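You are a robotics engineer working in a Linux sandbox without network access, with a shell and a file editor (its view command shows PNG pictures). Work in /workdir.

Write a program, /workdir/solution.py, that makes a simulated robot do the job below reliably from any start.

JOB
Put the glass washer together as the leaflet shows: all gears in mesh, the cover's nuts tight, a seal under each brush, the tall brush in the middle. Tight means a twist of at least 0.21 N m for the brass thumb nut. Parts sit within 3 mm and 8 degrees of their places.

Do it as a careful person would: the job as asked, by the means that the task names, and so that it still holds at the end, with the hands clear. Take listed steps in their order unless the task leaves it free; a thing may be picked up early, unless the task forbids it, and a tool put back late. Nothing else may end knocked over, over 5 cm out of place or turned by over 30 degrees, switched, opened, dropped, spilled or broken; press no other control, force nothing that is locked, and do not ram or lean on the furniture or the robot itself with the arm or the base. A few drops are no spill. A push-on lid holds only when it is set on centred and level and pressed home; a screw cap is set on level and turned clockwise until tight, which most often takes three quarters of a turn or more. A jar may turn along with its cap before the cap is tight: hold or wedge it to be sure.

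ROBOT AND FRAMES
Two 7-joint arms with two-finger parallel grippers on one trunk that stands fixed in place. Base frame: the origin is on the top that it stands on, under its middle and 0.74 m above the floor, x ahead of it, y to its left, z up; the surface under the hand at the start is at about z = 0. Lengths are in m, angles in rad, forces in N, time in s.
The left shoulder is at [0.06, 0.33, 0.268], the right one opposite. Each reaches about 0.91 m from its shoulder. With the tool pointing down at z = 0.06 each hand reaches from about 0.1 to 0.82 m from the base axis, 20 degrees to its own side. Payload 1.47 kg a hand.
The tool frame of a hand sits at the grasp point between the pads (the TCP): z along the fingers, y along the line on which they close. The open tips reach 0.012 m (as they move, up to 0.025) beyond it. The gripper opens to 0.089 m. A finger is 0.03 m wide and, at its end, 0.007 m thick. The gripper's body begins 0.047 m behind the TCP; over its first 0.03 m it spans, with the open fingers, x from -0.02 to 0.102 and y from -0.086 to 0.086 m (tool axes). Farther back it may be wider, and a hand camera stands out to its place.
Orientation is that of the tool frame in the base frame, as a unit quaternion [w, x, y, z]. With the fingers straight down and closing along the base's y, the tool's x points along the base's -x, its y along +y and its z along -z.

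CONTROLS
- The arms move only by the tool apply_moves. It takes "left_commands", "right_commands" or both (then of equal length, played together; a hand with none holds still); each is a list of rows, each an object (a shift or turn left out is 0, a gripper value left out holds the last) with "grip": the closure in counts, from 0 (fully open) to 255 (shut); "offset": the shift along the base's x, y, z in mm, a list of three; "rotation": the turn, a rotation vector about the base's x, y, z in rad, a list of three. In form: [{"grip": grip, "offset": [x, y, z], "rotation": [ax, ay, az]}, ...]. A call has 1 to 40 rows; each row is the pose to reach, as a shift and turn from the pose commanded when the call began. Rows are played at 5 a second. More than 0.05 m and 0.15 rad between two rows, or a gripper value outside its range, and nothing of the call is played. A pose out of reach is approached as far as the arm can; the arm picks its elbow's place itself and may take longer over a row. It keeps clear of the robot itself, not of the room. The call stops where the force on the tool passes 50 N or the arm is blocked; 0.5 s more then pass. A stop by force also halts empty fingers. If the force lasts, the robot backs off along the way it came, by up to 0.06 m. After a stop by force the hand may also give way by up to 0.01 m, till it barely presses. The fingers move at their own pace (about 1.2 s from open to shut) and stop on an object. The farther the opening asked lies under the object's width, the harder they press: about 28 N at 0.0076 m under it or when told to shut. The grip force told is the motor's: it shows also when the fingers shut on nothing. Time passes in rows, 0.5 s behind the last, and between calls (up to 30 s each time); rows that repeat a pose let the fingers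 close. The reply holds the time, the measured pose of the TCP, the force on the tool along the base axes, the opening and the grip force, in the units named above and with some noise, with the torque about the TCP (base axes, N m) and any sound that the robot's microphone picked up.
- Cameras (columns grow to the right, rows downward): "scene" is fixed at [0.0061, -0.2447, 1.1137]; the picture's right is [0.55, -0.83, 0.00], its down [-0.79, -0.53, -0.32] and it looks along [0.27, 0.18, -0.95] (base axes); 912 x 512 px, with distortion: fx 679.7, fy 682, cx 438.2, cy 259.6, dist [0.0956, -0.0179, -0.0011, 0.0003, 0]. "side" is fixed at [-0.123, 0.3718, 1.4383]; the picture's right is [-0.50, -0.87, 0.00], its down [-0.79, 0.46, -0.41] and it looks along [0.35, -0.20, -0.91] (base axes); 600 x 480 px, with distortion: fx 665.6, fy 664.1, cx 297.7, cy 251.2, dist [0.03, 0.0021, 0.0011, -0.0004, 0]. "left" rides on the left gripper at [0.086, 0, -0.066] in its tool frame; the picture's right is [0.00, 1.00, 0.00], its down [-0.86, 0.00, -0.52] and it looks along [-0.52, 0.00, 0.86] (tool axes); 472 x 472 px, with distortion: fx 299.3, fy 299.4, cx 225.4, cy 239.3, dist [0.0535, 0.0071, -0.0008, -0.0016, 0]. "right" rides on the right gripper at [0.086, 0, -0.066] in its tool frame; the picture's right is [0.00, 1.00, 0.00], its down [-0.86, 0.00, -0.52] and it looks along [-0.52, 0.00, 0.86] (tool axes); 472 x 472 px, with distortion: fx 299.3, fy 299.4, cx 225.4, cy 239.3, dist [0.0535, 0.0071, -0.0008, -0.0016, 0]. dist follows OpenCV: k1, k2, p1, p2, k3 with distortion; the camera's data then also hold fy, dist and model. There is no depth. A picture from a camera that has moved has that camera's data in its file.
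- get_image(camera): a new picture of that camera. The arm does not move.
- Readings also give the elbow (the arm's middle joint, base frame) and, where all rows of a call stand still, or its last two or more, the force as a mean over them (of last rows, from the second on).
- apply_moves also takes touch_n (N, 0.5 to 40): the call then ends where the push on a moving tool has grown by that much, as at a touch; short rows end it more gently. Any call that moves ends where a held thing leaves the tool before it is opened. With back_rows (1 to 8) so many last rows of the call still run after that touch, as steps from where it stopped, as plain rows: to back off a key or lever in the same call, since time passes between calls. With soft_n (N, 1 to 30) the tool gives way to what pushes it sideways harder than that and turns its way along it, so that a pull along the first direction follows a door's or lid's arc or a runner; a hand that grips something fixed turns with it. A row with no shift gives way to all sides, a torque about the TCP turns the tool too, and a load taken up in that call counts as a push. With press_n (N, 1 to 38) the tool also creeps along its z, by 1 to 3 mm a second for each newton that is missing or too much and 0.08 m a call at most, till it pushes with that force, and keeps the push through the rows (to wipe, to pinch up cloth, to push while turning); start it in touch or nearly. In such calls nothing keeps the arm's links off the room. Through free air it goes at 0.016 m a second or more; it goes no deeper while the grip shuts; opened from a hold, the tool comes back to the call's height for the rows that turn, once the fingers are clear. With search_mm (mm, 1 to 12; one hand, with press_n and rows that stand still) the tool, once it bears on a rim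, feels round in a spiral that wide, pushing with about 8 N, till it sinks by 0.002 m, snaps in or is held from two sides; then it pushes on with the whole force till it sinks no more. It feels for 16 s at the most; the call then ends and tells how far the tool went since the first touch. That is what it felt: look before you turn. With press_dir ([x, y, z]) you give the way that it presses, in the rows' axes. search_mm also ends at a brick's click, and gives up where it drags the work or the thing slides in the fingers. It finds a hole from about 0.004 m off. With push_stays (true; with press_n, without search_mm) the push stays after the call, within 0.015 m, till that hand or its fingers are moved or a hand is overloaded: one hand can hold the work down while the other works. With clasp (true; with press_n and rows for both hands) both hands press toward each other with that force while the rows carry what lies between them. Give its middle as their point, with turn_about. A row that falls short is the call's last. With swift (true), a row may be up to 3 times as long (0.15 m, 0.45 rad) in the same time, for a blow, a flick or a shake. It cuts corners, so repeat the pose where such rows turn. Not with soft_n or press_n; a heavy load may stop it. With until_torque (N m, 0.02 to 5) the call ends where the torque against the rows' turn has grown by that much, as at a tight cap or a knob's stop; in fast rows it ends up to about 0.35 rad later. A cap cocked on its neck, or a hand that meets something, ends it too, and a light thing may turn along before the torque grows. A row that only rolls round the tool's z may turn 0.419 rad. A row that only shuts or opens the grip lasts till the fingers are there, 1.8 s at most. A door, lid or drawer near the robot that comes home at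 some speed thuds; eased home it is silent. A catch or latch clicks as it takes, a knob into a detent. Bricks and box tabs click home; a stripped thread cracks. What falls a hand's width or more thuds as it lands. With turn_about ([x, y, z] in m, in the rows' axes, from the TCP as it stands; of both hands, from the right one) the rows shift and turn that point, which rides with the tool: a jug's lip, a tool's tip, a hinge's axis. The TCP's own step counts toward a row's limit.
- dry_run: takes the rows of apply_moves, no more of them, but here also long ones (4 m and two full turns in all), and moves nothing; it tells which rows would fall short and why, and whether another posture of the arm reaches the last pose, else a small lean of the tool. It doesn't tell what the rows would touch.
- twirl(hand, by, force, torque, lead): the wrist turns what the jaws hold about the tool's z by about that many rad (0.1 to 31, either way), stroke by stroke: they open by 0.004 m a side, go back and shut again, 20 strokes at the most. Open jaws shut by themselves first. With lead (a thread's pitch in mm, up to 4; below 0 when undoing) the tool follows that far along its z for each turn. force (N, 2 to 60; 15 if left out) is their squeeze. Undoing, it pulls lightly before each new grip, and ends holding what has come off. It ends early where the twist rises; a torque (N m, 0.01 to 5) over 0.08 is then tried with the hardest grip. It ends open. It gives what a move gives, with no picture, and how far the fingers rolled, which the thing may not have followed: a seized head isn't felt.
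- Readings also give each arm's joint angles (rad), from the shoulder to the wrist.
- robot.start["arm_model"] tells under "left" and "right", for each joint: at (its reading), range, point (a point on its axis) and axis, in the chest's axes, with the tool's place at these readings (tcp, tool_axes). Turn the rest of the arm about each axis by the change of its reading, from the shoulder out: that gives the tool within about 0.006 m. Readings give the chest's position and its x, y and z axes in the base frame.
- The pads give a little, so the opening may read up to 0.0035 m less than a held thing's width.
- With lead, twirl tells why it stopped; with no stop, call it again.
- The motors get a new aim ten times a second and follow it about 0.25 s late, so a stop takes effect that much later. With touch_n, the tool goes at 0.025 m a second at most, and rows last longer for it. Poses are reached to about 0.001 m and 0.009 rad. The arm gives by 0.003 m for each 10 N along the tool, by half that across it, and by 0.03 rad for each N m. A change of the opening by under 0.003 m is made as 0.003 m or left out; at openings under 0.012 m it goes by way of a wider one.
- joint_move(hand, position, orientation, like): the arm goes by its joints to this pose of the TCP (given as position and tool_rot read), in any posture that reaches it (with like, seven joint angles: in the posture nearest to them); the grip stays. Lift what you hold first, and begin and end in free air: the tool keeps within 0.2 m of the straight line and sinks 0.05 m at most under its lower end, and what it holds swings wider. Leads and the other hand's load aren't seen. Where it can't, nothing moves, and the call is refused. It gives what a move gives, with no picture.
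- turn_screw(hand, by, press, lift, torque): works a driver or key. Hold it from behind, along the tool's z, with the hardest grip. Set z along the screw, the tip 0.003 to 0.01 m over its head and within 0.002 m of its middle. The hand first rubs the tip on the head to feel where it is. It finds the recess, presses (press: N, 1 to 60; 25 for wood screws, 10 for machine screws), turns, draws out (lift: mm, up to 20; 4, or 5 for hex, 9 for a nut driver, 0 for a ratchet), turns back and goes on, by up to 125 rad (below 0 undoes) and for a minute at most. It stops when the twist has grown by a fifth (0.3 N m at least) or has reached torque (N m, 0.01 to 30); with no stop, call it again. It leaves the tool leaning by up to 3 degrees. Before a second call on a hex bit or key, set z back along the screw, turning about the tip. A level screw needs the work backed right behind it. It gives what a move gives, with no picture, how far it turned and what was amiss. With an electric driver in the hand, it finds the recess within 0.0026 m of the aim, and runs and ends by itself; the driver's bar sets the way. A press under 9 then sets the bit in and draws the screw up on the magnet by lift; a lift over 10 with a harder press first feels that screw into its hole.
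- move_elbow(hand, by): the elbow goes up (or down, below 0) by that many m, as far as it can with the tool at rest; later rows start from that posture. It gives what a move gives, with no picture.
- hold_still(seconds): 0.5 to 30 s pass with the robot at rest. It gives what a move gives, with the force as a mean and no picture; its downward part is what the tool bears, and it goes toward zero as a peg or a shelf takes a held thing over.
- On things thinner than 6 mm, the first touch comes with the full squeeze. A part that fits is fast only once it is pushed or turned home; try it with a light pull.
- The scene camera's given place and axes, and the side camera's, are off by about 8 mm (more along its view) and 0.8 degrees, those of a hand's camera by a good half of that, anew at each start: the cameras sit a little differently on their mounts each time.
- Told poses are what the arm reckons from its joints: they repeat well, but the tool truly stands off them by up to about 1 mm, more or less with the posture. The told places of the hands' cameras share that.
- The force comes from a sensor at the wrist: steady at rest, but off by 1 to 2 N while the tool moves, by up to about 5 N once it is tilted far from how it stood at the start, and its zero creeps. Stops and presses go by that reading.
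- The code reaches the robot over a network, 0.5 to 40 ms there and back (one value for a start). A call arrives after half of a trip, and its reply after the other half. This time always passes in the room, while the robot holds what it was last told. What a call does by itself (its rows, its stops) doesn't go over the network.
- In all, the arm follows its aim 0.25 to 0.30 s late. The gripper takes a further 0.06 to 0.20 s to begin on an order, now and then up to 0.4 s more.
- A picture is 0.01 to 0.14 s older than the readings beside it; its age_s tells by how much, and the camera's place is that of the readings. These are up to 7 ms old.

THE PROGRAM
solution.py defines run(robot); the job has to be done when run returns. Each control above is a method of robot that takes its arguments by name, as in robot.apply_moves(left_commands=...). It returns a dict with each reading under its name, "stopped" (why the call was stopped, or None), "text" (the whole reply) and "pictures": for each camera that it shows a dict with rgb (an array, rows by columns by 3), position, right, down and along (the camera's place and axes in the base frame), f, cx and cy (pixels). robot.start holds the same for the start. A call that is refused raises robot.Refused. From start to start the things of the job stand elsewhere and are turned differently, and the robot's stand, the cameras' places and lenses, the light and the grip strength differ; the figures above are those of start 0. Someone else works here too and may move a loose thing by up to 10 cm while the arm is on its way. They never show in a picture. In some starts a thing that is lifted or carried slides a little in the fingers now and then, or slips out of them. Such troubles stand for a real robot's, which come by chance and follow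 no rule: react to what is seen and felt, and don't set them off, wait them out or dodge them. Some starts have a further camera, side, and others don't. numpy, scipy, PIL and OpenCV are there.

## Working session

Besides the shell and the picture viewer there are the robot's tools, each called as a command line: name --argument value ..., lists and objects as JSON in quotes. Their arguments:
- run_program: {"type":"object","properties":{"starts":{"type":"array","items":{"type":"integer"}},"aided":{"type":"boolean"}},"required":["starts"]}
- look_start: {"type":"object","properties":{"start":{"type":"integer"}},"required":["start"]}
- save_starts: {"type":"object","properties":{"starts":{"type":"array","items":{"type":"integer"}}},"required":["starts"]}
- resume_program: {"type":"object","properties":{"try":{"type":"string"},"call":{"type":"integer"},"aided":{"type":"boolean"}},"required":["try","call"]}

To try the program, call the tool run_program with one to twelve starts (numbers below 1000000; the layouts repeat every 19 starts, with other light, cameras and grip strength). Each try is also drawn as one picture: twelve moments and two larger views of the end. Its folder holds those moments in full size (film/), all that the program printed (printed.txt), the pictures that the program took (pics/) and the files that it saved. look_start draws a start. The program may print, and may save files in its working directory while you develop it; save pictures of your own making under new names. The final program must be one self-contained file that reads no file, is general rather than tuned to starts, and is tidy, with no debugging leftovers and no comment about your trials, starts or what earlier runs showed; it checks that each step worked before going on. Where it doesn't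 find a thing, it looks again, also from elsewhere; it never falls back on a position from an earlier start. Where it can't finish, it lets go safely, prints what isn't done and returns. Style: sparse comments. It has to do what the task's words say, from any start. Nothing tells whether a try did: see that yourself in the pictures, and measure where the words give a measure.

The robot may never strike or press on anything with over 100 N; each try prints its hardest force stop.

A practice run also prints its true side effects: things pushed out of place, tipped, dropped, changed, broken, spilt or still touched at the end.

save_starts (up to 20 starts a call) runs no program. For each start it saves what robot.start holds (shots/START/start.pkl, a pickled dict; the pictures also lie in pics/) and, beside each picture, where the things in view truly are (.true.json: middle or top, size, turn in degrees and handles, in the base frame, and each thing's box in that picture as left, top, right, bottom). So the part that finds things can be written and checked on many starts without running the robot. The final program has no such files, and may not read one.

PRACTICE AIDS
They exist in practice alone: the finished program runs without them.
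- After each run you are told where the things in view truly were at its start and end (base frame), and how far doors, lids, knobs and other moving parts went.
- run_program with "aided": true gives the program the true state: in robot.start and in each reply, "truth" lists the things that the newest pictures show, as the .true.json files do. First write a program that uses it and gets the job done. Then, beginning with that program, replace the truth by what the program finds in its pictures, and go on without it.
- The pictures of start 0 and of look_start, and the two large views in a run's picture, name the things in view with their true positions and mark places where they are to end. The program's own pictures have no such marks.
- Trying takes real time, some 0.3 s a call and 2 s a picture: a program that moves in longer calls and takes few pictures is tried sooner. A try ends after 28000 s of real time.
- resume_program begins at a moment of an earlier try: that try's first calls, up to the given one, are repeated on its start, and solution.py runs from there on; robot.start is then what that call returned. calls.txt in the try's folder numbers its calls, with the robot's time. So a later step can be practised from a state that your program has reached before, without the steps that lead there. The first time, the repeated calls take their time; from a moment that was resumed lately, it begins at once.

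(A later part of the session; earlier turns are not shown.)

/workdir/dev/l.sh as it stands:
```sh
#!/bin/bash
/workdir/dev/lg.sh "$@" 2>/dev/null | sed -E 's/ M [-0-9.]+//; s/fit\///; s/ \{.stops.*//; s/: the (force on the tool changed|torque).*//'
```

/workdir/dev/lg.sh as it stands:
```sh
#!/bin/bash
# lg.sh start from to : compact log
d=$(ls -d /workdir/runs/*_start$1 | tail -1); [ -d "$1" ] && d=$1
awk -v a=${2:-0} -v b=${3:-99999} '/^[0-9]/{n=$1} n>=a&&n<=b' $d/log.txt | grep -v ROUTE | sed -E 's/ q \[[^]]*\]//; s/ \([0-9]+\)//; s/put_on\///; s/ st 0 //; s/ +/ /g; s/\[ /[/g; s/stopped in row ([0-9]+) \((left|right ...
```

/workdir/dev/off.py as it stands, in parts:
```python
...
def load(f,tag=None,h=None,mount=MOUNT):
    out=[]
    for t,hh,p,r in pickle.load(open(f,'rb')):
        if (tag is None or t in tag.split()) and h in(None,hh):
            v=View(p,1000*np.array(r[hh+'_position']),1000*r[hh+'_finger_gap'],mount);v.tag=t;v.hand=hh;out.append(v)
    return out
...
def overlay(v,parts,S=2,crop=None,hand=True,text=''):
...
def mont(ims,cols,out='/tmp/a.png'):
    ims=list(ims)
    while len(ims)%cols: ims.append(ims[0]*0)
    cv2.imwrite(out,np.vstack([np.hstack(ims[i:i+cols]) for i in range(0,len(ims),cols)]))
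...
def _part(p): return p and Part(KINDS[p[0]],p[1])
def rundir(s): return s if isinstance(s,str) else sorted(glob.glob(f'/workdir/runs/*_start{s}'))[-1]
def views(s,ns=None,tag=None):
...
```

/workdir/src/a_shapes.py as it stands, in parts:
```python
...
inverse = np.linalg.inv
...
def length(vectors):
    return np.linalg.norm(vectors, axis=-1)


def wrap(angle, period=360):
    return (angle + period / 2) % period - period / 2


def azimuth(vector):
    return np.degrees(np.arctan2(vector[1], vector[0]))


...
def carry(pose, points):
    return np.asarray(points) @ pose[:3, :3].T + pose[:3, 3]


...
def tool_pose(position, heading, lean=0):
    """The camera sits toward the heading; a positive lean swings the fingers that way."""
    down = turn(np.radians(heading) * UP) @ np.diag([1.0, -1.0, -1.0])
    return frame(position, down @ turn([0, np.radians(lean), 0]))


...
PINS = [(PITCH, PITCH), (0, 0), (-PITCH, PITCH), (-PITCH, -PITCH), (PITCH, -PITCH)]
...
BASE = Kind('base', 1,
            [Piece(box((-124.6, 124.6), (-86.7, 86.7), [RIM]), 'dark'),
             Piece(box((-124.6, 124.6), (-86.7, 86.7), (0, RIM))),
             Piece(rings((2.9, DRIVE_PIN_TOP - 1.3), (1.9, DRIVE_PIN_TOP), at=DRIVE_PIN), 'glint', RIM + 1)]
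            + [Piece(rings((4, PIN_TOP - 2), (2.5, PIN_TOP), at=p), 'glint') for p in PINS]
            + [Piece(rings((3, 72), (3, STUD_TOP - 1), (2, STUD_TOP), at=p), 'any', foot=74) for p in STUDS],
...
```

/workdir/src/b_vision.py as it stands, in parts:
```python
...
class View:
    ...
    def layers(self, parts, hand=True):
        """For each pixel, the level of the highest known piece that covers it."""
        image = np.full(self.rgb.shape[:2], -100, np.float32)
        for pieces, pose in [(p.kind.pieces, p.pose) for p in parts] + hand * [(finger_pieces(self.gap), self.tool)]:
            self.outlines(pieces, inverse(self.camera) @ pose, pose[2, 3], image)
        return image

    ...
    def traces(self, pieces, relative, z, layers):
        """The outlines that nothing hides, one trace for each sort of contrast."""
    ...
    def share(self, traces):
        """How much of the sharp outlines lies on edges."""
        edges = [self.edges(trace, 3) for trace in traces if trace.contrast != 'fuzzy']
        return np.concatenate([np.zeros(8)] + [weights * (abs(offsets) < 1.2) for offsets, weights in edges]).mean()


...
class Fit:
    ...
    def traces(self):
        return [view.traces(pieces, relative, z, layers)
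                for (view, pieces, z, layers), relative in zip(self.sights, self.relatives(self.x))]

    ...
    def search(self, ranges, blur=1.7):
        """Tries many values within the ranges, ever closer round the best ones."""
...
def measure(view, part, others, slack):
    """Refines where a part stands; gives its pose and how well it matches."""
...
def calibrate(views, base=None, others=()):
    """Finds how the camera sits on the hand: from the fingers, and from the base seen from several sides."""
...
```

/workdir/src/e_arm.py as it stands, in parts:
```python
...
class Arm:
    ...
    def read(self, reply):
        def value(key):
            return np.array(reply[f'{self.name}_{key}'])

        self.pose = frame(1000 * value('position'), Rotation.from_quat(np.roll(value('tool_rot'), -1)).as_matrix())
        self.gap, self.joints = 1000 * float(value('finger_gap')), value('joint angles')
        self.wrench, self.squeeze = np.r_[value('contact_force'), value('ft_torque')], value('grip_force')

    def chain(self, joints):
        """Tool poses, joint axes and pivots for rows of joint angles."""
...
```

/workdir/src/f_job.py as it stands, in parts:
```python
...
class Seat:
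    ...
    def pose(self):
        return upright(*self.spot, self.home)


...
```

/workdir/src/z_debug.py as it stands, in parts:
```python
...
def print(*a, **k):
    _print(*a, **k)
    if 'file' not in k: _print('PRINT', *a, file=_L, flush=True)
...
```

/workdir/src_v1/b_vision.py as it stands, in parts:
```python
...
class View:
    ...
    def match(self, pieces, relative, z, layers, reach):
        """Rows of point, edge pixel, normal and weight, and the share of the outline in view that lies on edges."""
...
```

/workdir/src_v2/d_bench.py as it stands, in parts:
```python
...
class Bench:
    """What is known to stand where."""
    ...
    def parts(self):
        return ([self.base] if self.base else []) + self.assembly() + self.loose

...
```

```bash
cd /workdir/dev; cat > seals.py <<'E'
import re
for d in sorted(glob.glob(f'/workdir/runs/{sys.argv[1]}*')):
    R=pickle.load(open(d+'/views.pkl','rb'));H={r['n']:r for r in R}
    C=[r for r in R if 'circle_base' in r['tag']]
    Br=[r for r in C if r['hand']=='left'][0]['parts'][0][1]
    L=open(d+'/log.txt').read().split('\n')
    def vec(s): return np.array(s.split(),float)
    def row(l):
        m=re.search(r'\[(.*?)\] h(\S+)/(\S+) gap (\S+) g (\S+) F \[(.*?)\]',l);return vec(m[1]),float(m[2]),float(m[3]),float(m[4]),float(m[5]),vec(m[6])
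    for i,l in enumerate(L):
        m=re.match(r'  MEASURE (\d+) shaft slack \S+ \[(.*?)\].*share (\S+)',l)
        if not m or H[int(m[1])]['load'][0]!='seal': continue
        n=int(m[1]);sh=vec(m[2]);hd=vec(re.search(r'\[(.*?)\]',[x for x in L[i-3:i] if 'HELD' in x][0])[1]);ld=H[n]['load'][1][:3,3]+hd
        j=next(k for k in range(i,len(L)) if 'put_on/grip' in L[k] or 'PRINT' in L[k])
        if 'PRINT' in L[j]: continue
        nom=carry(Br,[(*q,0) for q in PINS]);nom=nom[length(nom-sh).argmin()]
        p,h,ln,gap,g,F=row(L[j-1]);T=tool_pose(p,h,ln);c=carry(T,ld)
        p2=row(L[j])[0]
        k=next(k for k in range(j,len(L)) if 'bear_down' in L[k]);B=[]
        while 'bear_down' in L[k] or ('push_home [' in L[k] and row(L[k])[0][2]<172): B.append('%.1f/%.0f'%(row(L[k])[0][2],row(L[k])[5][2]));k+=1
        print(d[-2:],n,'h%.0f/%.0f'%(h,ln),'gap',gap,g,'held',hd[[0,2]].round(1),'off',((c-sh)@T[:3,:3])[:2].round(1),'nom',((c-nom)@T[:3,:3])[:2].round(1),'z %.1f'%p[2],'dz %.1f'%(p2[2]-p[2]),' '.join(B[:8]))
E
./py 019 < seals.py
```

```text
57 340 h53/-0 gap 21.5 3.9 held [-0.   2.7] off [-0.2 -0.9] nom [-0.9 -1.2] z 164.4 dz -0.1 169.7/-0 167.4/-0 165.2/3 164.7/7 162.8/9 162.3/14 160.3/13
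57 379 h53/-0 gap 21.5 3.7 held [-0.   0.1] off [-0.6  0.6] nom [-0.9  0.4] z 159.9 dz 0.0 170.2/-0 166.9/-0 166.2/4 164.7/6 164.3/11 162.7/12 162.6/17 160.5/16
57 422 h83/-0 gap 20.4 2.7 held [ 0.  -0.2] off [-0.2 -0.1] nom [-0.4  0.1] z 160.8 dz -0.1 169.7/-0 167.3/-0 165.0/2 162.8/4 161.1/6 159.5/8
57 461 h53/-0 gap 21.8 3.5 held [-0.  -0.1] off [-0.3 -0.1] nom [-0.3 -0.3] z 160.7 dz -0.1 170.0/-0 167.5/-0 164.9/2 164.6/7 162.6/8 161.6/10 159.4/11
57 501 h78/15 gap 20.4 3.2 held [ 0.1 -0.4] off [35.5 -0. ] nom [35.9 -0.4] z 163.8 dz -0.1 169.8/-0 167.2/-0 166.0/3 164.8/7 163.1/8 162.5/13 160.7/11
59 357 h60/-0 gap 21.3 2.6 held [-0.  -0.2] off [-0.4 -0.5] nom [-1.1 -0.3] z 160.6 dz -0.1 170.0/-0 167.6/1 166.1/3 164.2/6 162.2/8 159.9/9
59 396 h65/-0 gap 21.7 2.5 held [-0.   0.1] off [-0.4 -0. ] nom [-1.7  0.3] z 161.8 dz 0.0 170.8/-0 167.9/1 166.6/4 165.4/8 163.0/9 161.4/11 159.5/11
59 435 h80/0 gap 21.3 2.6 held [-0.  0.] off [-0.  0.] nom [-0.5 -0.1] z 160.9 dz -0.1 170.5/-0 167.1/-0 165.9/4 165.3/7 163.3/9 162.8/12 160.9/14 159.4/12
59 477 h70/-0 gap 21.7 2.7 held [-0.   0.7] off [-0.7 -0. ] nom [-0.7 -0.1] z 161.7 dz 0.0 170.1/-0 167.5/1 166.2/7 165.4/10 164.7/13 163.4/13 163.3/16 160.0/15
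59 518 h64/15 gap 21.3 2.6 held [ 0.  -0.2] off [33.8  0.1] nom [34.   0.8] z 163.7 dz 0.0 170.7/-1 167.6/-0 165.5/3 164.7/6 163.1/9 161.7/11 160.1/12
60 341 h80/-0 gap 20.0 4.7 held [-0.   0.3] off [-0.3 -0.2] nom [-1.4 -0.6] z 161.1 dz -0.1 169.5/-1 167.4/1 165.8/4 164.7/7 163.3/9 163.3/14 160.6/14
60 382 h75/-0 gap 20.4 2.2 held [ 0. -0.] off [-0.2  0.2] nom [-0.5  0.5] z 161.5 dz -0.1 169.7/-0 166.9/-0 165.2/2 165.2/7 164.9/11 163.5/12 163.1/15 160.6/15
60 424 h20/-0 gap 20.0 4.1 held [-0.   0.1] off [-0.  -0.3] nom [ 0.3 -0.2] z 161.6 dz -0.1 169.7/-1 167.3/1 166.0/3 164.2/6 163.1/7 161.7/10 159.5/11
60 464 h55/0 gap 21.2 2.4 held [ 0.  -0.2] off [0.4 0.4] nom [-0.2  0.4] z 161.4 dz 0.0 170.0/-0 166.8/-0 166.4/2 164.9/5 163.6/8 163.1/11 162.8/14 161.3/14
60 510 h50/15 gap 21.2 2.8 held [ 0.  -0.1] off [33.9 -0.2] nom [33.8 -0.1] z 164.1 dz -0.1 169.6/-0 167.0/0 165.1/2 164.7/5 163.2/8 160.1/7
61 357 h67/-0 gap 20.4 4.0 held [-0.   0.4] off [1.4 0. ] nom [ 1.4 -0.3] z 161.8 dz -0.1 169.5/-1 167.5/-0 164.3/-1 161.0/-1 158.5/1
61 462 h62/0 gap 21.3 3.8 held [-0.   0.9] off [ 0.4 -0.3] nom [-0.3  0.2] z 162.2 dz -0.1 169.9/-1 166.5/-1 165.1/1 164.6/8 162.8/9 162.3/13 159.5/14
61 581 h62/0 gap 20.7 2.5 held [0. 0.] off [-0.2 -0.5] nom [ 0.2 -0.5] z 161.1 dz 0.0 170.0/-1 166.9/-1 164.8/3 164.4/8 163.0/9 162.6/14 160.1/14
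61 622 h77/0 gap 21.6 3.1 held [-0.   0.2] off [-0.2 -0.1] nom [ 0. -0.] z 161.4 dz 0.1 169.7/-1 166.7/-0 165.3/1 163.7/5 162.3/8 160.0/8
61 661 h47/15 gap 21.3 2.7 held [-0.1  0.2] off [34.7 -0.1] nom [35.6  0.1] z 163.9 dz -0.5 170.0/-0 166.5/-0 165.7/2 164.4/6 162.6/7 161.7/11 159.1/10
62 335 h56/-0 gap 21.6 2.7 held [-0.   0.1] off [-0.3  0.2] nom [-1.3  0.7] z 161.1 dz -0.1 170.1/0 167.3/2 166.0/5 165.0/8 163.7/11 163.3/15 161.7/18 159.6/18
62 377 h55/0 gap 20.9 3.4 held [-0.   0.1] off [0.1 0. ] nom [-0. -0.] z 160.1 dz 0.0 169.4/1 167.0/0 165.7/4 165.2/7 163.1/10 161.5/13 159.6/13
62 416 h90/-0 gap 20.9 3.5 held [0.  0.3] off [-0.4  0.2] nom [-0.6  0.2] z 160.9 dz -0.1 170.0/0 167.0/1 165.9/5 165.0/9 163.2/11 163.1/16 159.5/14
62 456 h60/0 gap 21.2 3.9 held [-0.   0.3] off [ 0.5 -0.1] nom [ 0.3 -0.2] z 160.7 dz 0.0 169.5/1 167.8/2 165.7/4 164.9/9 163.1/11 160.8/10
62 494 h20/15 gap 21.2 3.4 held [-0.2  0.7] off [35.   0.2] nom [35.5  0.7] z 163.9 dz -0.1 170.3/0 166.9/1 165.9/5 164.7/8 163.3/11 161.4/12 159.9/15
63 349 h92/0 gap 20.1 5.0 held [0.  0.5] off [ 0.7 -0. ] nom [ 0.4 -0.5] z 161.3 dz 0.0 169.9/0 167.0/0 164.1/-0 160.6/-0
63 444 h88/-0 gap 21.1 2.1 held [ 0.  -0.3] off [-0.2  0.3] nom [-0.5 -0.3] z 160.2 dz 0.1 169.3/-0 167.0/0 166.4/4 165.2/6 165.1/11 163.1/13 163.1/15 160.5/15
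63 486 h67/0 gap 20.8 2.4 held [ 0.  -0.2] off [0.1 0. ] nom [-0.2 -0.6] z 160.9 dz 0.0 169.6/-0 167.2/1 166.3/4 165.2/7 165.2/11 163.2/13 163.1/15 161.5/17
63 527 h67/-0 gap 21.7 2.5 held [0. 0.] off [-0.1 -0.7] nom [-0.5 -1. ] z 160.2 dz 0.0 169.6/-0 167.1/1 166.3/3 165.2/6 163.9/9 163.1/12 161.1/11 159.2/12
63 569 h87/15 gap 20.5 2.3 held [-0.   0.1] off [34.8 -0.1] nom [35.3 -0.8] z 162.7 dz 0.8 169.4/-0 166.9/0 166.6/5 165.6/7 164.9/9 164.3/14 163.1/17 161.9/18
64 366 h34/0 gap 20.0 6.0 held [0.  0.2] off [ 0.8 -0.5] nom [ 0.8 -0. ] z 161.6 dz -0.1 170.2/-0 167.1/0 166.7/3 164.8/6 164.8/11 163.0/10 162.7/14 158.9/15
64 409 h65/-0 gap 21.6 3.7 held [-0.   0.3] off [-0.1  0.1] nom [-0.3  0.5] z 160.6 dz 1.3 169.9/-0 166.8/1 164.7/3 163.9/6 162.8/9 159.0/8
64 489 h74/0 gap 21.6 4.1 held [0.  0.2] off [0.5 0.7] nom [0.9 0.6] z 160.8 dz 0.0 169.9/-0 167.6/-0 165.9/3 165.1/6 163.6/9 162.9/12 161.0/12 159.1/12
64 532 h34/-0 gap 19.2 9.4 held [0.  0.5] off [0.4 0.1] nom [-0.1  0.4] z 162.3 dz 0.0 170.3/-0 166.8/-0 165.7/3 164.3/5 162.8/8 161.4/10 159.7/12
64 572 h59/15 gap 21.2 4.2 held [-0.2  0.7] off [33.9  0.4] nom [34.2  0.6] z 164.1 dz 0.8 170.1/-0 167.0/-0 166.0/2 164.0/5 162.7/7 160.7/9
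65 337 h49/-0 gap 21.3 3.5 held [-0.   0.5] off [0.2 0.3] nom [0.7 0.8] z 160.6 dz -0.1 169.7/0 166.9/1 165.8/4 165.0/7 164.3/11 165.1/15 162.1/11 161.9/17
65 379 h44/-0 gap 20.4 4.6 held [-0.   0.3] off [-0.5 -0.3] nom [-0.6 -0.1] z 160.9 dz 0.0 169.5/0 167.3/0 165.7/4 164.7/6 162.7/9 161.8/13 159.8/12
65 438 h59/0 gap 21.3 3.5 held [-0.   0.4] off [0.6 0.1] nom [0.6 0.2] z 161.5 dz -0.1 169.5/1 166.5/0 165.7/2 163.1/5 161.8/6 158.8/7
65 490 h49/-0 gap 20.4 4.5 held [-0.  -0.1] off [ 0.3 -0.1] nom [ 0.6 -0.1] z 161.1 dz -0.1 170.1/0 167.2/1 165.6/4 164.9/8 163.3/9 162.3/15 159.5/12
65 552 h44/15 gap 20.7 2.2 held [-0.   0.2] off [34.4  0.4] nom [34.7  0.5] z 163.7 dz 1.1 169.7/0 166.9/0 165.5/4 164.3/7 162.7/8 161.4/11 159.0/12
66 390 h87/-0 gap 21.1 4.3 held [-0.   0.1] off [-0.  -0.6] nom [-0.6 -1.3] z 161.6 dz -0.1 169.8/1 167.8/3 166.5/5 165.5/8 165.1/13 163.3/14 163.2/16 160.8/17
66 432 h82/0 gap 21.1 2.3 held [ 0.  -0.3] off [0.4 0.4] nom [-0.2  0.2] z 159.7 dz -0.1 169.5/1 167.3/1 166.3/5 165.6/8 164.7/11 163.5/13 162.5/14 160.4/14
66 472 h77/0 gap 20.9 2.4 held [0.  0.1] off [0.1 0.1] nom [-0.9  0.1] z 160.5 dz -0.2 170.0/1 167.1/1 166.2/5 165.4/8 164.4/10 163.4/13 163.0/15 159.7/15
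66 514 h82/-0 gap 20.9 4.4 held [-0.  0.] off [-0.4  0.2] nom [-0.7 -0. ] z 161.2 dz -0.1 169.5/1 167.5/1 167.2/5 165.8/6 165.6/10 163.7/12 163.4/16 162.9/18
66 559 h82/15 gap 20.9 3.1 held [0.  0.1] off [34.2 -0.1] nom [34.2 -0.6] z 163.3 dz 0.0 170.0/1 167.1/1 166.2/4 165.4/7 163.1/9 162.4/11 160.0/12
```

```bash
cd /workdir/dev; ./py <<'E'
import re
st=pickle.load(open('/workdir/shots/0/start.pkl','rb'));print(np.array(st['arm_model']['right']['range']).T)
Q=[]
for f in glob.glob('/workdir/runs/01[0-9]*/log.txt'):
    for l in open(f):
        m=re.search(r'^\d+ \S+ \S+ (.) (\S*) \[(.*?)\].* q \[(.*?)\]',l)
        if m: Q.append((np.array(m[4].split(),float),m[1],f.split('/')[3],m[2][-20:],m[3]))
Q.sort(key=lambda q:-q[0][3]);seen=set()
for q in Q:
    k=(q[2],tuple(q[0].round(0)))
    if k in seen: continue
    seen.add(k);print(*q)
    if len(seen)>14:break
E
cd ..; grep -A12 "PLAN.*pinion" runs/019_start67/log.txt | head -30 | cut -c1-260;  grep -A8 "PLAN.*pinion" runs/019_start68/log.txt | head -12 | cut -c1-260
```

```text
[[-3.05 -2.02 -3.05 -0.05 -3.05 -1.66 -3.05]
 [ 3.05  2.06  3.05  3.16  3.05  3.11  3.05]]
[ 0.21 -0.8   0.66  3.06  0.61  0.86  0.17] r 012_start39 it/put_on/take/lower  227.4 -192.    80.3
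[ 0.2  -0.8   0.66  3.06  0.62  0.86  0.17] r 013_start39 it/put_on/take/lower  228.1 -191.3   80.6
[-0.98 -0.39  0.69  3.05  0.57  0.47 -0.45] r 012_start42 it/put_on/take/lower  267.3 -438.9   31.2
[-0.99 -0.4   0.71  3.05  0.59  0.47 -0.46] r 019_start61 it/put_on/take/lower  266.6 -438.    30.7
[ 0.17 -0.79  0.68  3.05  0.62  0.85  0.27] r 012_start38 it/put_on/take/lower  233.2 -194.3   80. 
[ 0.14 -0.79  0.69  3.05  0.64  0.87  0.25] r 019_start57 it/put_on/take/lower  233.4 -194.5   80.7
[-0.18 -0.77  0.71  3.04  0.65  0.86  0.45] r 012_start42 it/put_on/take/lower  269.6 -252.2   80. 
[-0.18 -0.78  0.72  3.04  0.66  0.86 -0.09] r 019_start61 it/put_on/take/lower  268.9 -252.2   79.8
[-0.18 -0.78  0.71  3.04  0.65  0.86  0.44] r 013_start42 it/put_on/take/lower  269.5 -252.1   80.2
[ 0.15 -0.78  0.71  3.04  0.65  0.86  0.21] r 012_start49 it/put_on/take/lower  233. -190.   80.
[-0.61 -1.19  0.71  3.04  0.69  1.27 -0.01] l 019_start66 it/put_on/take/lower 254.9 327.3 121.7
[-1.06 -1.07  0.64  3.03  0.61  1.17  0.06] l 019_start60 it/put_on/take/lower 237.9 430.3 121.4
[-0.17 -0.39  0.78  3.03  0.63  0.48  0.4 ] r 010_start33 put_on/take/lower  279.  -233.6   30.8
[-0.04 -0.77  0.74  3.03  0.67  0.86  0.1 ] r 013_start44 it/put_on/take/lower  255.7 -215.    80.3
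[-0.94 -0.66  0.6   3.02  0.53  0.76 -0.44] r 012_start42 fit/put_on/take/rise  267.  -438.5   76.4
  PLAN right pinion [ 279.74 -324.29    5.  ] [ 13.77 -22.5    0.  ]
  ROUTE hazard 6.2 stops 2 [-0.23 -0.45  0.    2.47 -0.    1.12 -0.23]
53 87.5 (137) l fit/put_on/take/use/park/travel [389.5 407.5 229.5] h0.2/-0.1 gap 88.8 g 0.0 F [ 0.1 -0.3  0.1] M 0.01 q [-0.22 -0.45 -0.01  2.46 -0.    1.13 -0.23] st 0  
  ROUTE hazard 5.2 stops 2 [-0.94 -1.34  1.05  2.95  1.02  1.44 -0.36]
54 89.0 (139) r fit/put_on/take/travel [ 314.8 -274.2  210.6] h-5.5/1.0 gap 30.0 g 0.1 F [0.  0.5 0.1] M 0.01 q [-0.46 -0.91  0.51  2.72  0.5   1.28 -0.18] st 0  
55 90.0 (141) r fit/put_on/take/travel [ 296.  -282.7  164.4] h-12.9/0.4 gap 30.0 g 0.0 F [0.  0.8 0. ] M 0.01 q [-0.65 -1.09  0.74  2.84  0.72  1.32 -0.23] st 0  
PRINT Setback: the right arm refused a move: it found no way there; nothing moved
56 91.1 (142) r recover/let_go/rise [ 295.5 -282.5  210.6] h-12.9/0.4 gap 30.0 g 0.0 F [ 0.   0.4 -0.3] M 0.00 q [-0.68 -1.11  0.64  2.74  0.62  1.45 -0.22] st 0  
  ROUTE hazard 6.3 stops 2 [-0.14 -1.02  0.    2.74  0.07  0.99 -0.16]
57 92.7 (143) r recover/survey/overview/travel [ 359.8 -359.9  300.4] h0.2/25.0 gap 30.0 g 0.1 F [-0.4  0.6 -0.5] M -0.04 q [-0.13 -1.02 -0.01  2.74  0.06  0.99 -0.16] st 0  
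58 94.2 (145) r recover/survey/overview/travel [ 359.7 -359.7  300.2] h0.0/25.0 gap 88.8 g 0.0 F [-0.3  1.1 -1.2] M -0.06 q [-0.13 -1.02 -0.01  2.74  0.06  0.99 -0.16] st 0  
59 95.2 (146) r recover/survey/overview [ 359.7 -359.7  300.2] h0.0/25.0 gap 88.8 g 0.0 F [-0.2  0.8 -1.3] M -0.04 q [-0.13 -1.02 -0.01  2.74  0.06  0.99 -0.16] st 0  
  STOCK None ta(418,-334,5) sh(421,-134,5) sh(206,371,5) sh(206,279,5) ge(190,-138,5) ge(189,-322,5) ge(189,-229,5) ge(281,-138,5) ge(280,-231,5) co(365,371,5) pi(279,-324,5) nu(420,-262,5) nu(420,-206,5) se(350,-177,5) se(349,-232,5) se(350,-287,5) se(348,-34
  PLAN right pinion [ 279.74 -324.29    5.  ] [ 13.77 -22.5    0.  ]
  ROUTE hazard 5.3 stops 2 [-0.94 -1.29  1.21  2.99  1.17  1.35 -0.38]
61 98.0 (151) r fit/put_on/take/travel [ 322.6 -302.   205.2] h-7.2/12.9 gap 88.8 g 0.1 F [-0.1  0.5 -0.9] M 0.00 q [-0.49 -1.13  0.57  2.86  0.57  1.15 -0.23] st 0  
62 99.0 (154) r fit/put_on/take/travel [ 303.9 -303.4  140.1] h-14.2/6.4 gap 88.8 g 0.1 F [-0.1  0.4 -0.3] M 0.00 q [-0.67 -1.17  0.85  2.94  0.83  1.2  -0.27] st 0  
PRINT Setback: the right arm refused a move: it found no way there; nothing moved
63 100.3 (156) r recover/let_go/rise [ 303.1 -303.6  210. ] h-14.0/6.5 gap 88.8 g 0.0 F [-0.5  0.5 -0.3] M 0.00 q [-0.72 -1.22  0.67  2.79  0.65  1.39 -0.26] st 0  
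  ROUTE hazard 6.4 stops 2 [-0.14 -1.02  0.    2.74  0.07  0.99 -0.16]
64 102.0 (157) r recover/survey/overview/travel [ 360.5 -359.6  300.3] h-0.2/25.0 gap 88.8 g 0.1 F [-0.5  1.  -1. ] M -0.06 q [-0.13 -1.01 -0.    2.73  0.07  0.99 -0.15] st 0  
65 103.0 (158) r recover/survey/overview [ 360.3 -359.5  300.1] h-0.2/25.0 gap 88.8 g 0.0 F [-0.3  0.8 -0.9] M -0.04 q [-0.13 -1.01  0.    2.74  0.07  0.99 -0.15] st 0  
  STOCK None ta(418,-334,5) sh(421,-134,5) sh(206,371,5) sh(206,279,5) ge(190,-138,5) ge(189,-322,5) ge(189,-229,5) ge(281,-138,5) ge(280,-231,5) co(365,371,5) pi(279,-324,5) nu(420,-262,5) nu(420,-206,5) se(350,-177,5) se(349,-232,5) se(350,-287,5) se(348,-34
  PLAN right pinion [ 279.74 -324.29    5.  ] [ 13.77 -22.5    0.  ]
  ROUTE hazard 5.3 stops 2 [-0.94 -1.29  1.21  2.99  1.17  1.35 -0.38]
67 105.8 (164) r fit/put_on/take/travel [ 322.6 -302.1  205. ] h-7.4/13.0 gap 88.8 g 0.1 F [-0.3  0.4 -0.2] M 0.00 q [-0.49 -1.13  0.57  2.87  0.58  1.15 -0.23] st 0  
68 106.8 (165) r fit/put_on/take/travel [ 303.2 -303.4  140. ] h-14.2/6.0 gap 88.8 g 0.0 F [-0.1  0.7  0.1] M 0.00 q [-0.67 -1.16  0.85  2.93  0.83  1.2  -0.27] st 0  
PRINT Setback: the right arm refused a move: it found no way there; nothing moved
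69 108.2 (167) r recover/let_go/rise [ 304.  -303.3  210.4] h-14.0/6.1 gap 88.8 g 0.0 F [-0.1  0.6 -0.3] M -0.01 q [-0.72 -1.21  0.67  2.78  0.65  1.4  -0.26] st 0  
  ROUTE hazard 6.4 stops 2 [-0.14 -1.02  0.    2.74  0.07  0.99 -0.16]
  PLAN right pinion [ 325.98 -374.53    5.  ] [  7.28 -22.5    0.  ]
  ROUTE hazard 5.8 stops 2 [-0.07 -0.48 -0.    2.49  0.    1.13 -0.07]
49 81.8 (129) l fit/put_on/take/use/park/travel [390.  352.1 230. ] h0.0/0.1 gap 30.0 g 0.0 F [1.  0.  0.5] M -0.01 q [-0.06 -0.48 -0.01  2.49 -0.01  1.13 -0.06] st 0  
  ROUTE hazard 4.8 stops 2 [-0.17 -0.52 -0.    2.89 -0.    0.77  0.2 ]
50 83.2 (131) r fit/put_on/take/travel [ 326.2 -375.   109.5] h-21.0/-0.1 gap 30.0 g 0.1 F [ 0.  -0.3  0. ] M -0.01 q [-0.17 -0.52 -0.    2.89  0.    0.77  0.19] st 0  
51 84.5 (134) r fit/put_on/take/travel [ 325.4 -374.4   74.2] h-21.0/-0.1 gap 52.8 g 0.1 F [-0.1 -0.2  0.1] M -0.01 q [-0.17 -0.4   0.01  2.93 -0.    0.61  0.21] st 0  
52 85.5 (135) r fit/put_on/take [ 325.5 -374.4   74.4] h-21.0/-0.1 gap 52.8 g 0.1 F [-0.1 -0.2  0.3] M -0.01 q [-0.17 -0.4   0.01  2.93 -0.    0.61  0.21] st 0  
  MEASURE 53 pinion slack 6 [ 320.57 -370.56    5.  ] moved [-5.41  3.97] -15.51 share 0.39
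  MEASURE 53 pinion slack 18 [ 303.7  -379.51    5.  ] moved [-22.27  -4.99] 1.84 share 0.47
--
  PLAN right pinion [ 263.26 -378.89    5.  ] [20.82 67.5   0.  ]
  ROUTE hazard 5.5 stops 2 [-1.24 -1.52  1.17  2.99  1.17  1.58 -2.28]
```

```bash
cd /workdir/dev; ./py <<'E'
import re
class R: start=pickle.load(open('/workdir/shots/10/start.pkl','rb'))
A={h[0]:Arm(R,h,Bench()) for h in('left','right')}
def el(h,q):
    T,ax,pv=A[h].chain(np.array([q]));return pv[0,3].round(),(pv[0,3]-55*ax[0,3]).round(),pv[0,5].round()
print(A['r'].pivots[:2])
for q in ([-0.94,-1.34,1.05,2.95,1.02,1.44,0],[-0.94,-1.29,1.21,2.99,1.17,1.35,0],[-1.24,-1.52,1.17,2.99,1.17,1.58,0],[-0.67,-1.17,0.85,2.94,0.83,1.2,0]): print(q,*el('r',q))
Q=[]
for f in glob.glob('/workdir/runs/01[0-9]*/log.txt'):
    for l in open(f):
        m=re.search(r'^\d+ \S+ \S+ (.) (\S*) \[(.*?)\].* q \[(.*?)\]',l)
        if m: Q.append((np.array(m[4].split(),float),m[1],f.split('/')[3],m[2][-20:],m[3]))
for key in (lambda q:q[0][1],lambda q:-abs(q[0][2])):
  Q.sort(key=key);seen=set();print()
  for q in Q:
    k=(q[2],tuple(q[0].round(0)))
    if k in seen: continue
    seen.add(k);print(*q,*el(q[1],q[0])[:2])
    if len(seen)>8:break
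E
cd ..; grep -h "refused" runs/01*/calls.txt | cut -c1-250 | head -8;  grep -c "refused" runs/01*/calls.txt | grep -v ":0"
```

```text
[[  60.03 -329.98  268.2 ]
 [  60.03 -329.98  268.2 ]]
[-0.94, -1.34, 1.05, 2.95, 1.02, 1.44, 0] [-68. -78. 361.] [ -84. -103.  407.] [ 225. -271.  356.]
[-0.94, -1.29, 1.21, 2.99, 1.17, 1.35, 0] [-63. -78. 367.] [ -71. -101.  417.] [ 226. -271.  320.]
[-1.24, -1.52, 1.17, 2.99, 1.17, 1.58, 0] [ 11. -39. 304.] [ -9. -48. 354.] [ 230. -311.  337.]
[-0.67, -1.17, 0.85, 2.94, 0.83, 1.2, 0] [-116. -140.  415.] [-126. -179.  453.] [ 211. -261.  377.]

[-0.04 -1.52 -0.9   3.   -0.8   1.84  0.39] l 019_start66 it/put_on/take/lower 114.1 445.5 119.2 [-233.  359.  316.] [-229.  325.  359.]
[-0.84 -1.4  -0.7   2.9  -0.55  1.8   0.6 ] l 013_start52 t/put_on/take/travel  33.7 454.  167.5 [-154.  143.  358.] [-118.  119.  392.]
[ 0.12 -1.4  -0.56  2.67 -0.45  2.04  0.43] l 019_start66 t/put_on/take/travel 113.  446.1 248.5 [-216.  391.  362.] [-217.  344.  391.]
[-0.87 -1.39  0.73  2.9   0.72  1.57 -0.18] l 019_start66 t/put_on/take/travel 255.2 327.2 170.6 [-95.  92. 359.] [-68.  61. 323.]
[-0.8  -1.36 -0.6   2.79 -0.44  1.88  0.6 ] l 013_start52 recover/let_go/rise  33.7 454.  210.5 [-155.  152.  372.] [-118.  125.  402.]
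[-0.03 -1.35  0.56  2.73  0.46  1.94 -0.36] l 013_start43 t/put_on/take/travel 121.3 211.  228.8 [-215.  294.  376.] [-220.  247.  347.]
[-0.33 -1.33  0.71  2.9   0.69  1.51 -0.17] l 019_start57 t/put_on/take/travel 234.7 232.4 170.8 [-189.  208.  377.] [-184.  166.  342.]
[-0.33 -1.31  0.72  2.91  0.69  1.48 -0.18] l 019_start65 t/put_on/take/settle 238.4 236.  165.7 [-187.  209.  382.] [-183.  167.  347.]
[-1.   -1.3  -0.65  2.9  -0.52  1.74  0.43] l 013_start52 t/put_on/take/travel  18.4 455.9 167.8 [-113.  119.  387.] [-72. 103. 419.]

[ 2.    0.38 -1.55  1.95  0.35  1.48 -0.22] r 013_start44 t_go/set_down/travel 397.6 -86.7 229.1 [  62. -208.  540.] [  84. -254.  560.]
[ 1.82  0.74 -1.55  1.56  0.6   1.47 -0.21] l 013_start44 rvey/overview/travel 481.6 -10.7 300.5 [ 62. 125. 484.] [ 51.  86. 447.]
[ 1.89  0.43 -1.4   2.06  0.42  1.32 -0.25] r 013_start44 t_go/set_down/travel 397.4 -86.9 165.  [  68. -190.  531.] [  93. -234.  553.]
[-0.9   0.65  1.39  1.71 -0.38  1.69  0.69] r 019_start64 put_on/insert/travel  478.3 -229.1  230.1 [ 216. -443.  496.] [ 235. -483.  463.]
[-0.89  0.65  1.38  1.71 -0.38  1.69  0.68] r 013_start45 put_on/insert/travel  478.7 -228.5  229.8 [ 217. -442.  495.] [ 236. -481.  463.]
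[ 1.63  0.47 -1.33  1.76  0.48  1.29  0.19] r 019_start60 put_on/insert/travel 512.9 -67.5 249.8 [ 102. -183.  524.] [ 118. -230.  548.]
[ 1.63  0.51 -1.33  1.8   0.52  1.25  0.16] r 019_start60 t/put_on/take/travel 512.6 -65.  229.  [ 102. -173.  518.] [ 118. -219.  544.]
[ 1.74  0.11 -1.31  2.08  0.18  1.07  0.42] r 019_start64 put_on/insert/travel  469.6 -114.8  200.1 [ 102. -276.  558.] [ 125. -326.  564.]
[ 1.44  0.44 -1.18  1.8   0.62  1.47  0.04] r 019_start64 t/put_on/take/travel 465.4 -71.3 209.9 [ 127. -195.  525.] [ 142. -243.  546.]
```

```bash
cd /workdir/dev; grep -E "MEASURE.*base|MOUNT" ../runs/019_start67/log.txt; ./py <<'E'
s=67
R=pickle.load(open(rundir(s)+'/views.pkl','rb'))
V=list(views(s,tag='circle_base').values())
M={h:[r for r in R if r['hand']==h][-1]['mount'] for h in('left','right')}
B={'right':V[4].parts[0],'left':off._part(R[-1]['parts'][0])}
M['left']=calibrate(V[4:],B['left'])[0]
ims=[]
for v in V:
    v.mount=M[v.hand];b=B[v.hand]
    p,sh=measure(v,b,[],.7);print(v.n,v.hand,(p-b.pose)[:2,3],'%.2f'%wrap(azimuth(p[:,0])-azimuth(b.pose[:,0])),'%.2f'%sh,'%.2f'%v.share(v.traces(BASE.pieces,inverse(v.camera)@b.pose,0,v.layers([]))))
    ims.append(overlay(v,[b],1,text=str(v.n)))
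mont(ims,4)
E
```

```text
  MOUNT [ 0.95  0.88 -2.2 ] [0.93 0.72 2.22]
  MOUNT [-0.35 -0.18  4.27] [ 0.2  -2.66 -3.32]
  MEASURE 20 base slack 8 [241.93  66.46   0.  ] moved [-1.42 -0.04] -0.58 share 0.94
  MEASURE 24 base slack 8 [242.37  66.85   0.  ] moved [0.44 0.38] 0.01 share 0.93
  MEASURE 28 base slack 8 [243.31  67.1    0.  ] moved [0.94 0.25] 0.01 share 0.92
  MEASURE 32 base slack 8 [242.65  65.89   0.  ] moved [-0.67 -1.2 ] -0.02 share 0.88
  MOUNT [-0.44 -0.51  4.29] [-2.83 -2.19 -4.22]
  MEASURE 36 base slack 8 [243.09  66.91   0.  ] moved [0.43 0.39] 0.51 share 0.84
  MEASURE 40 base slack 8 [243.27  66.61   0.  ] moved [ 0.18 -0.31] 0.01 share 0.91
  MEASURE 44 base slack 8 [242.78  66.81   0.  ] moved [-0.49  0.2 ] -0.04 share 0.90
  MEASURE 48 base slack 8 [242.61  66.73   0.  ] moved [-0.17 -0.07] 0.10 share 0.87
  MOUNT [ 1.09  0.75 -2.43] [-0.02 -0.04  2.73]
20 right [-0.15  0.08] -0.02 0.93 0.92
24 right [-0.08 -0.11] 0.00 0.93 0.93
28 right [0.16 0.35] 0.01 0.92 0.91
32 right [-0.17 -0.24] -0.00 0.88 0.88
36 left [0.05 0.07] -0.00 0.84 0.84
40 left [ 0.18 -0.11] 0.01 0.91 0.91
44 left [-0.13  0.09] -0.03 0.90 0.90
48 left [-0.33 -0.1 ] 0.05 0.87 0.86
```

View /tmp/a.png

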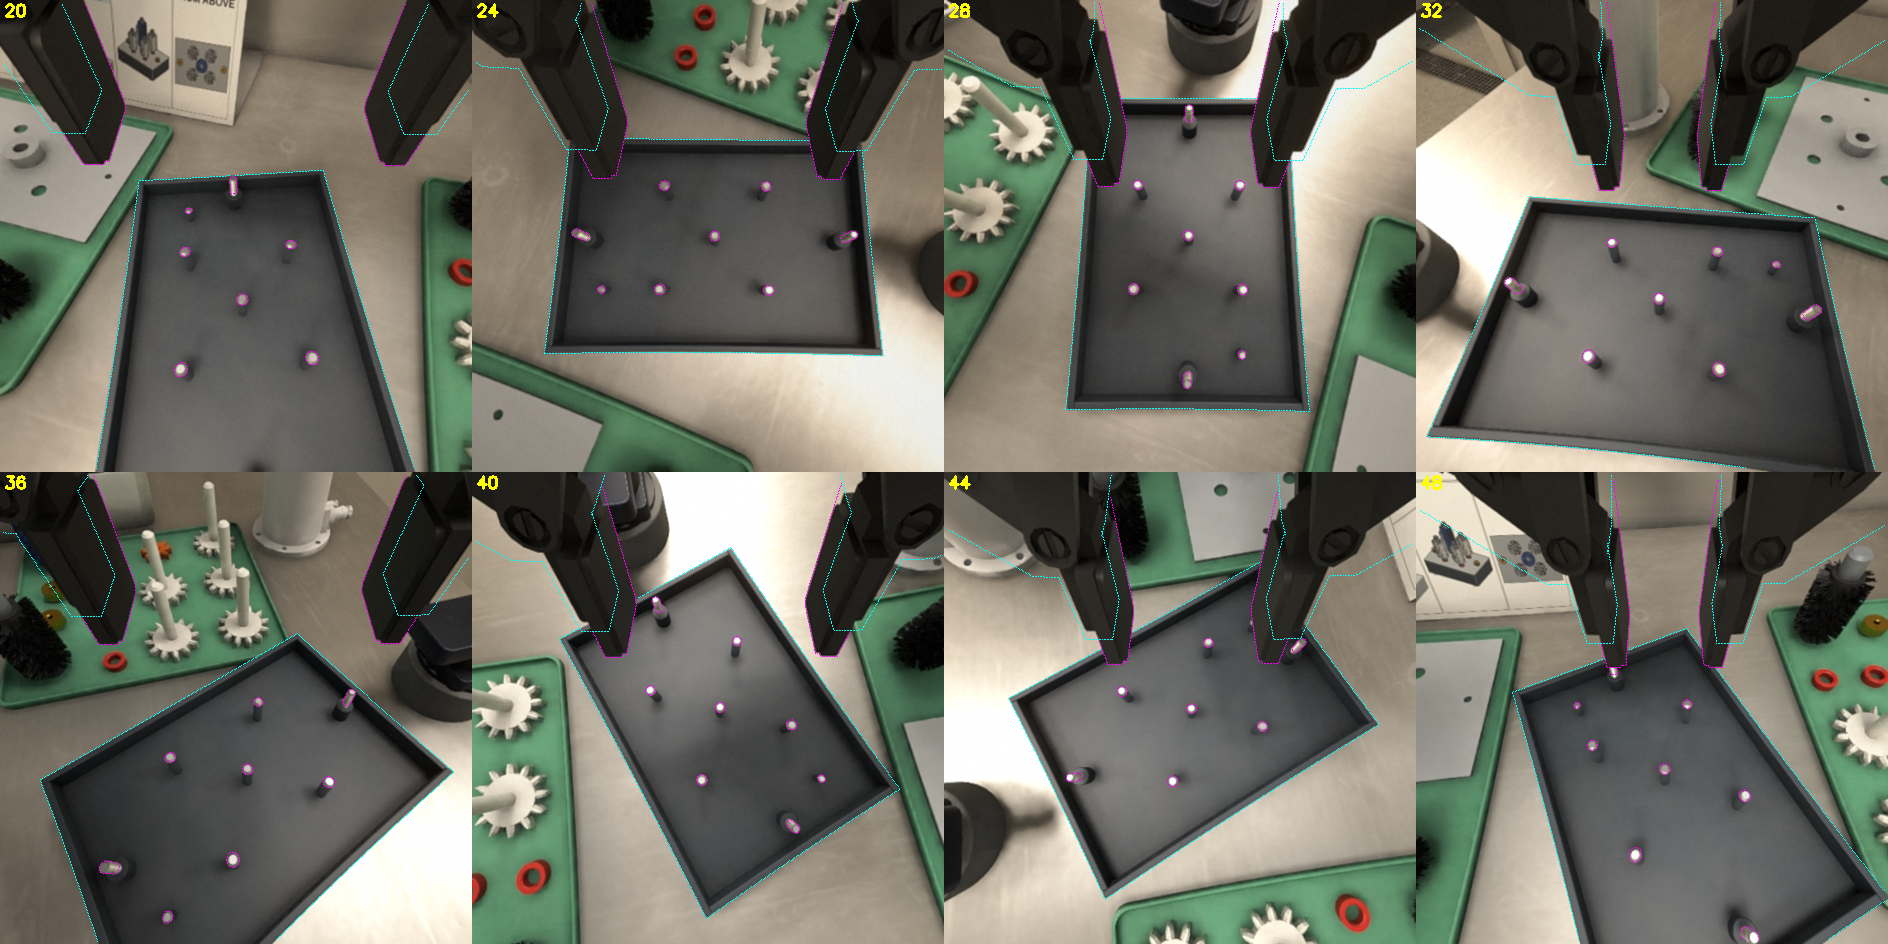

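```bash
cd /workdir; for s in 57 61; do W=330 dev/l.sh $s | grep -A14 "PRINT.*\(slipped\|not in the hand\)" | grep "STOCK\|PRINT\|PLAN" | cut -c1-330; done; sed -n 578,581p runs/019_start57/calls.txt | cut -c1-400; dev/l.sh 61 494 501
```

```text
PRINT Setback: the short brush slipped out of the hand
 STOCK None ta(458,-393,5) sh(224,412,5) sh(263,291,5)
 PLAN left short brush [263.8 291.82 5. ] [2.46 -30. 0. ]
PRINT Setback: the tall brush slipped out of the hand
 STOCK None ta(459,-393,5)
 PLAN right tall brush [459.09 -393.82 5. ] [7.07 -60. 40. ]
PRINT Setback: the gear slipped out of the hand
 STOCK None ta(407,-446,5) sh(409,-247,5) sh(204,273,5) sh(205,180,5) sh(190,394,5) co(363,276,5) nu(407,-375,5) nu(408,-319,5) se(336,-456,5) se(338,-291,5) se(337,-346,5) se(337,-401,5) se(339,-235,5) ge(176,-252,5)
 PLAN right gear [176.92 -252. 5. ] [3.75 30. -30. ]
PRINT Setback: the seal is not in the hand as it should be
 STOCK None ta(407,-446,5) sh(409,-247,5) sh(204,273,5) sh(205,180,5) sh(190,394,5) se(336,-456,5) se(339,-235,5)
 STOCK None ta(407,-446,5) sh(409,-247,5) sh(204,273,5) sh(205,180,5) sh(190,394,5) se(336,-456,5) se(339,-235,5)
 STOCK None ta(407,-446,5) sh(409,-247,5) sh(204,273,5) sh(205,180,5) sh(190,394,5) se(336,-456,5) se(339,-235,5) se(338,-291,5)
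578 811.0 s apply_moves
579 812.6 s joint_move
580 813.5 s apply_moves
581 814.3 s apply_moves
494 715.9 r take/lower [338.3 -291.4 31.7] h-25.2/0.0 gap 33.9 g 0.0 F [0.2 0.4 -0.8] 
495 717.7 r take/lift/grip [338.3 -291.4 32. ] h-25.2/0.0 gap 21.6 g 2.1 F [0. 0.2 -0.7]STOP1: the held thing left the tool; the commanded pose is now the meas
496 719.1 r take/lift/grip [338.4 -291.4 32.1] h-25.2/0.0 gap 19.5 g 6.3 F [-0.1 0.7 -0.1] 
497 720.1 r take/lift/rise [337.9 -290.4 54.8] h-25.2/0.0 gap 20.4 g 0.1 F [-0.5 -0.1 -1.2]STOP3: the held thing left the tool; the commanded pose is now the 
498 721.3 r take/lift/rise [338.8 -290.5 76.6] h-25.2/0.0 gap 20.4 g 0.0 F [0. 0.3 -0.5] 
499 722.5 r insert/travel [338.1 -290.7 130.1] h-25.2/0.0 gap 20.4 g 0.1 F [0.2 0. -1.2] 
500 724.9 r insert/travel [308.1 1.6 191.6] h61.7/0.3 gap 20.4 g 0.1 F [0. 0.5 -0.9] 
501 725.9 r insert [308.1 1.7 191.7] h61.7/0.3 gap 20.4 g 0.0 F [0.2 0.6 -1. ] 
 HELD 502 seal [-0.01 -0.02 7.31] [-0. -0. 0.] share 0.25
 HELD 502 seal [-0.33 0.04 -6.35] [0. -270. -0.] share 0.22
PRINT Setback: the seal is not in the hand as it should be
```

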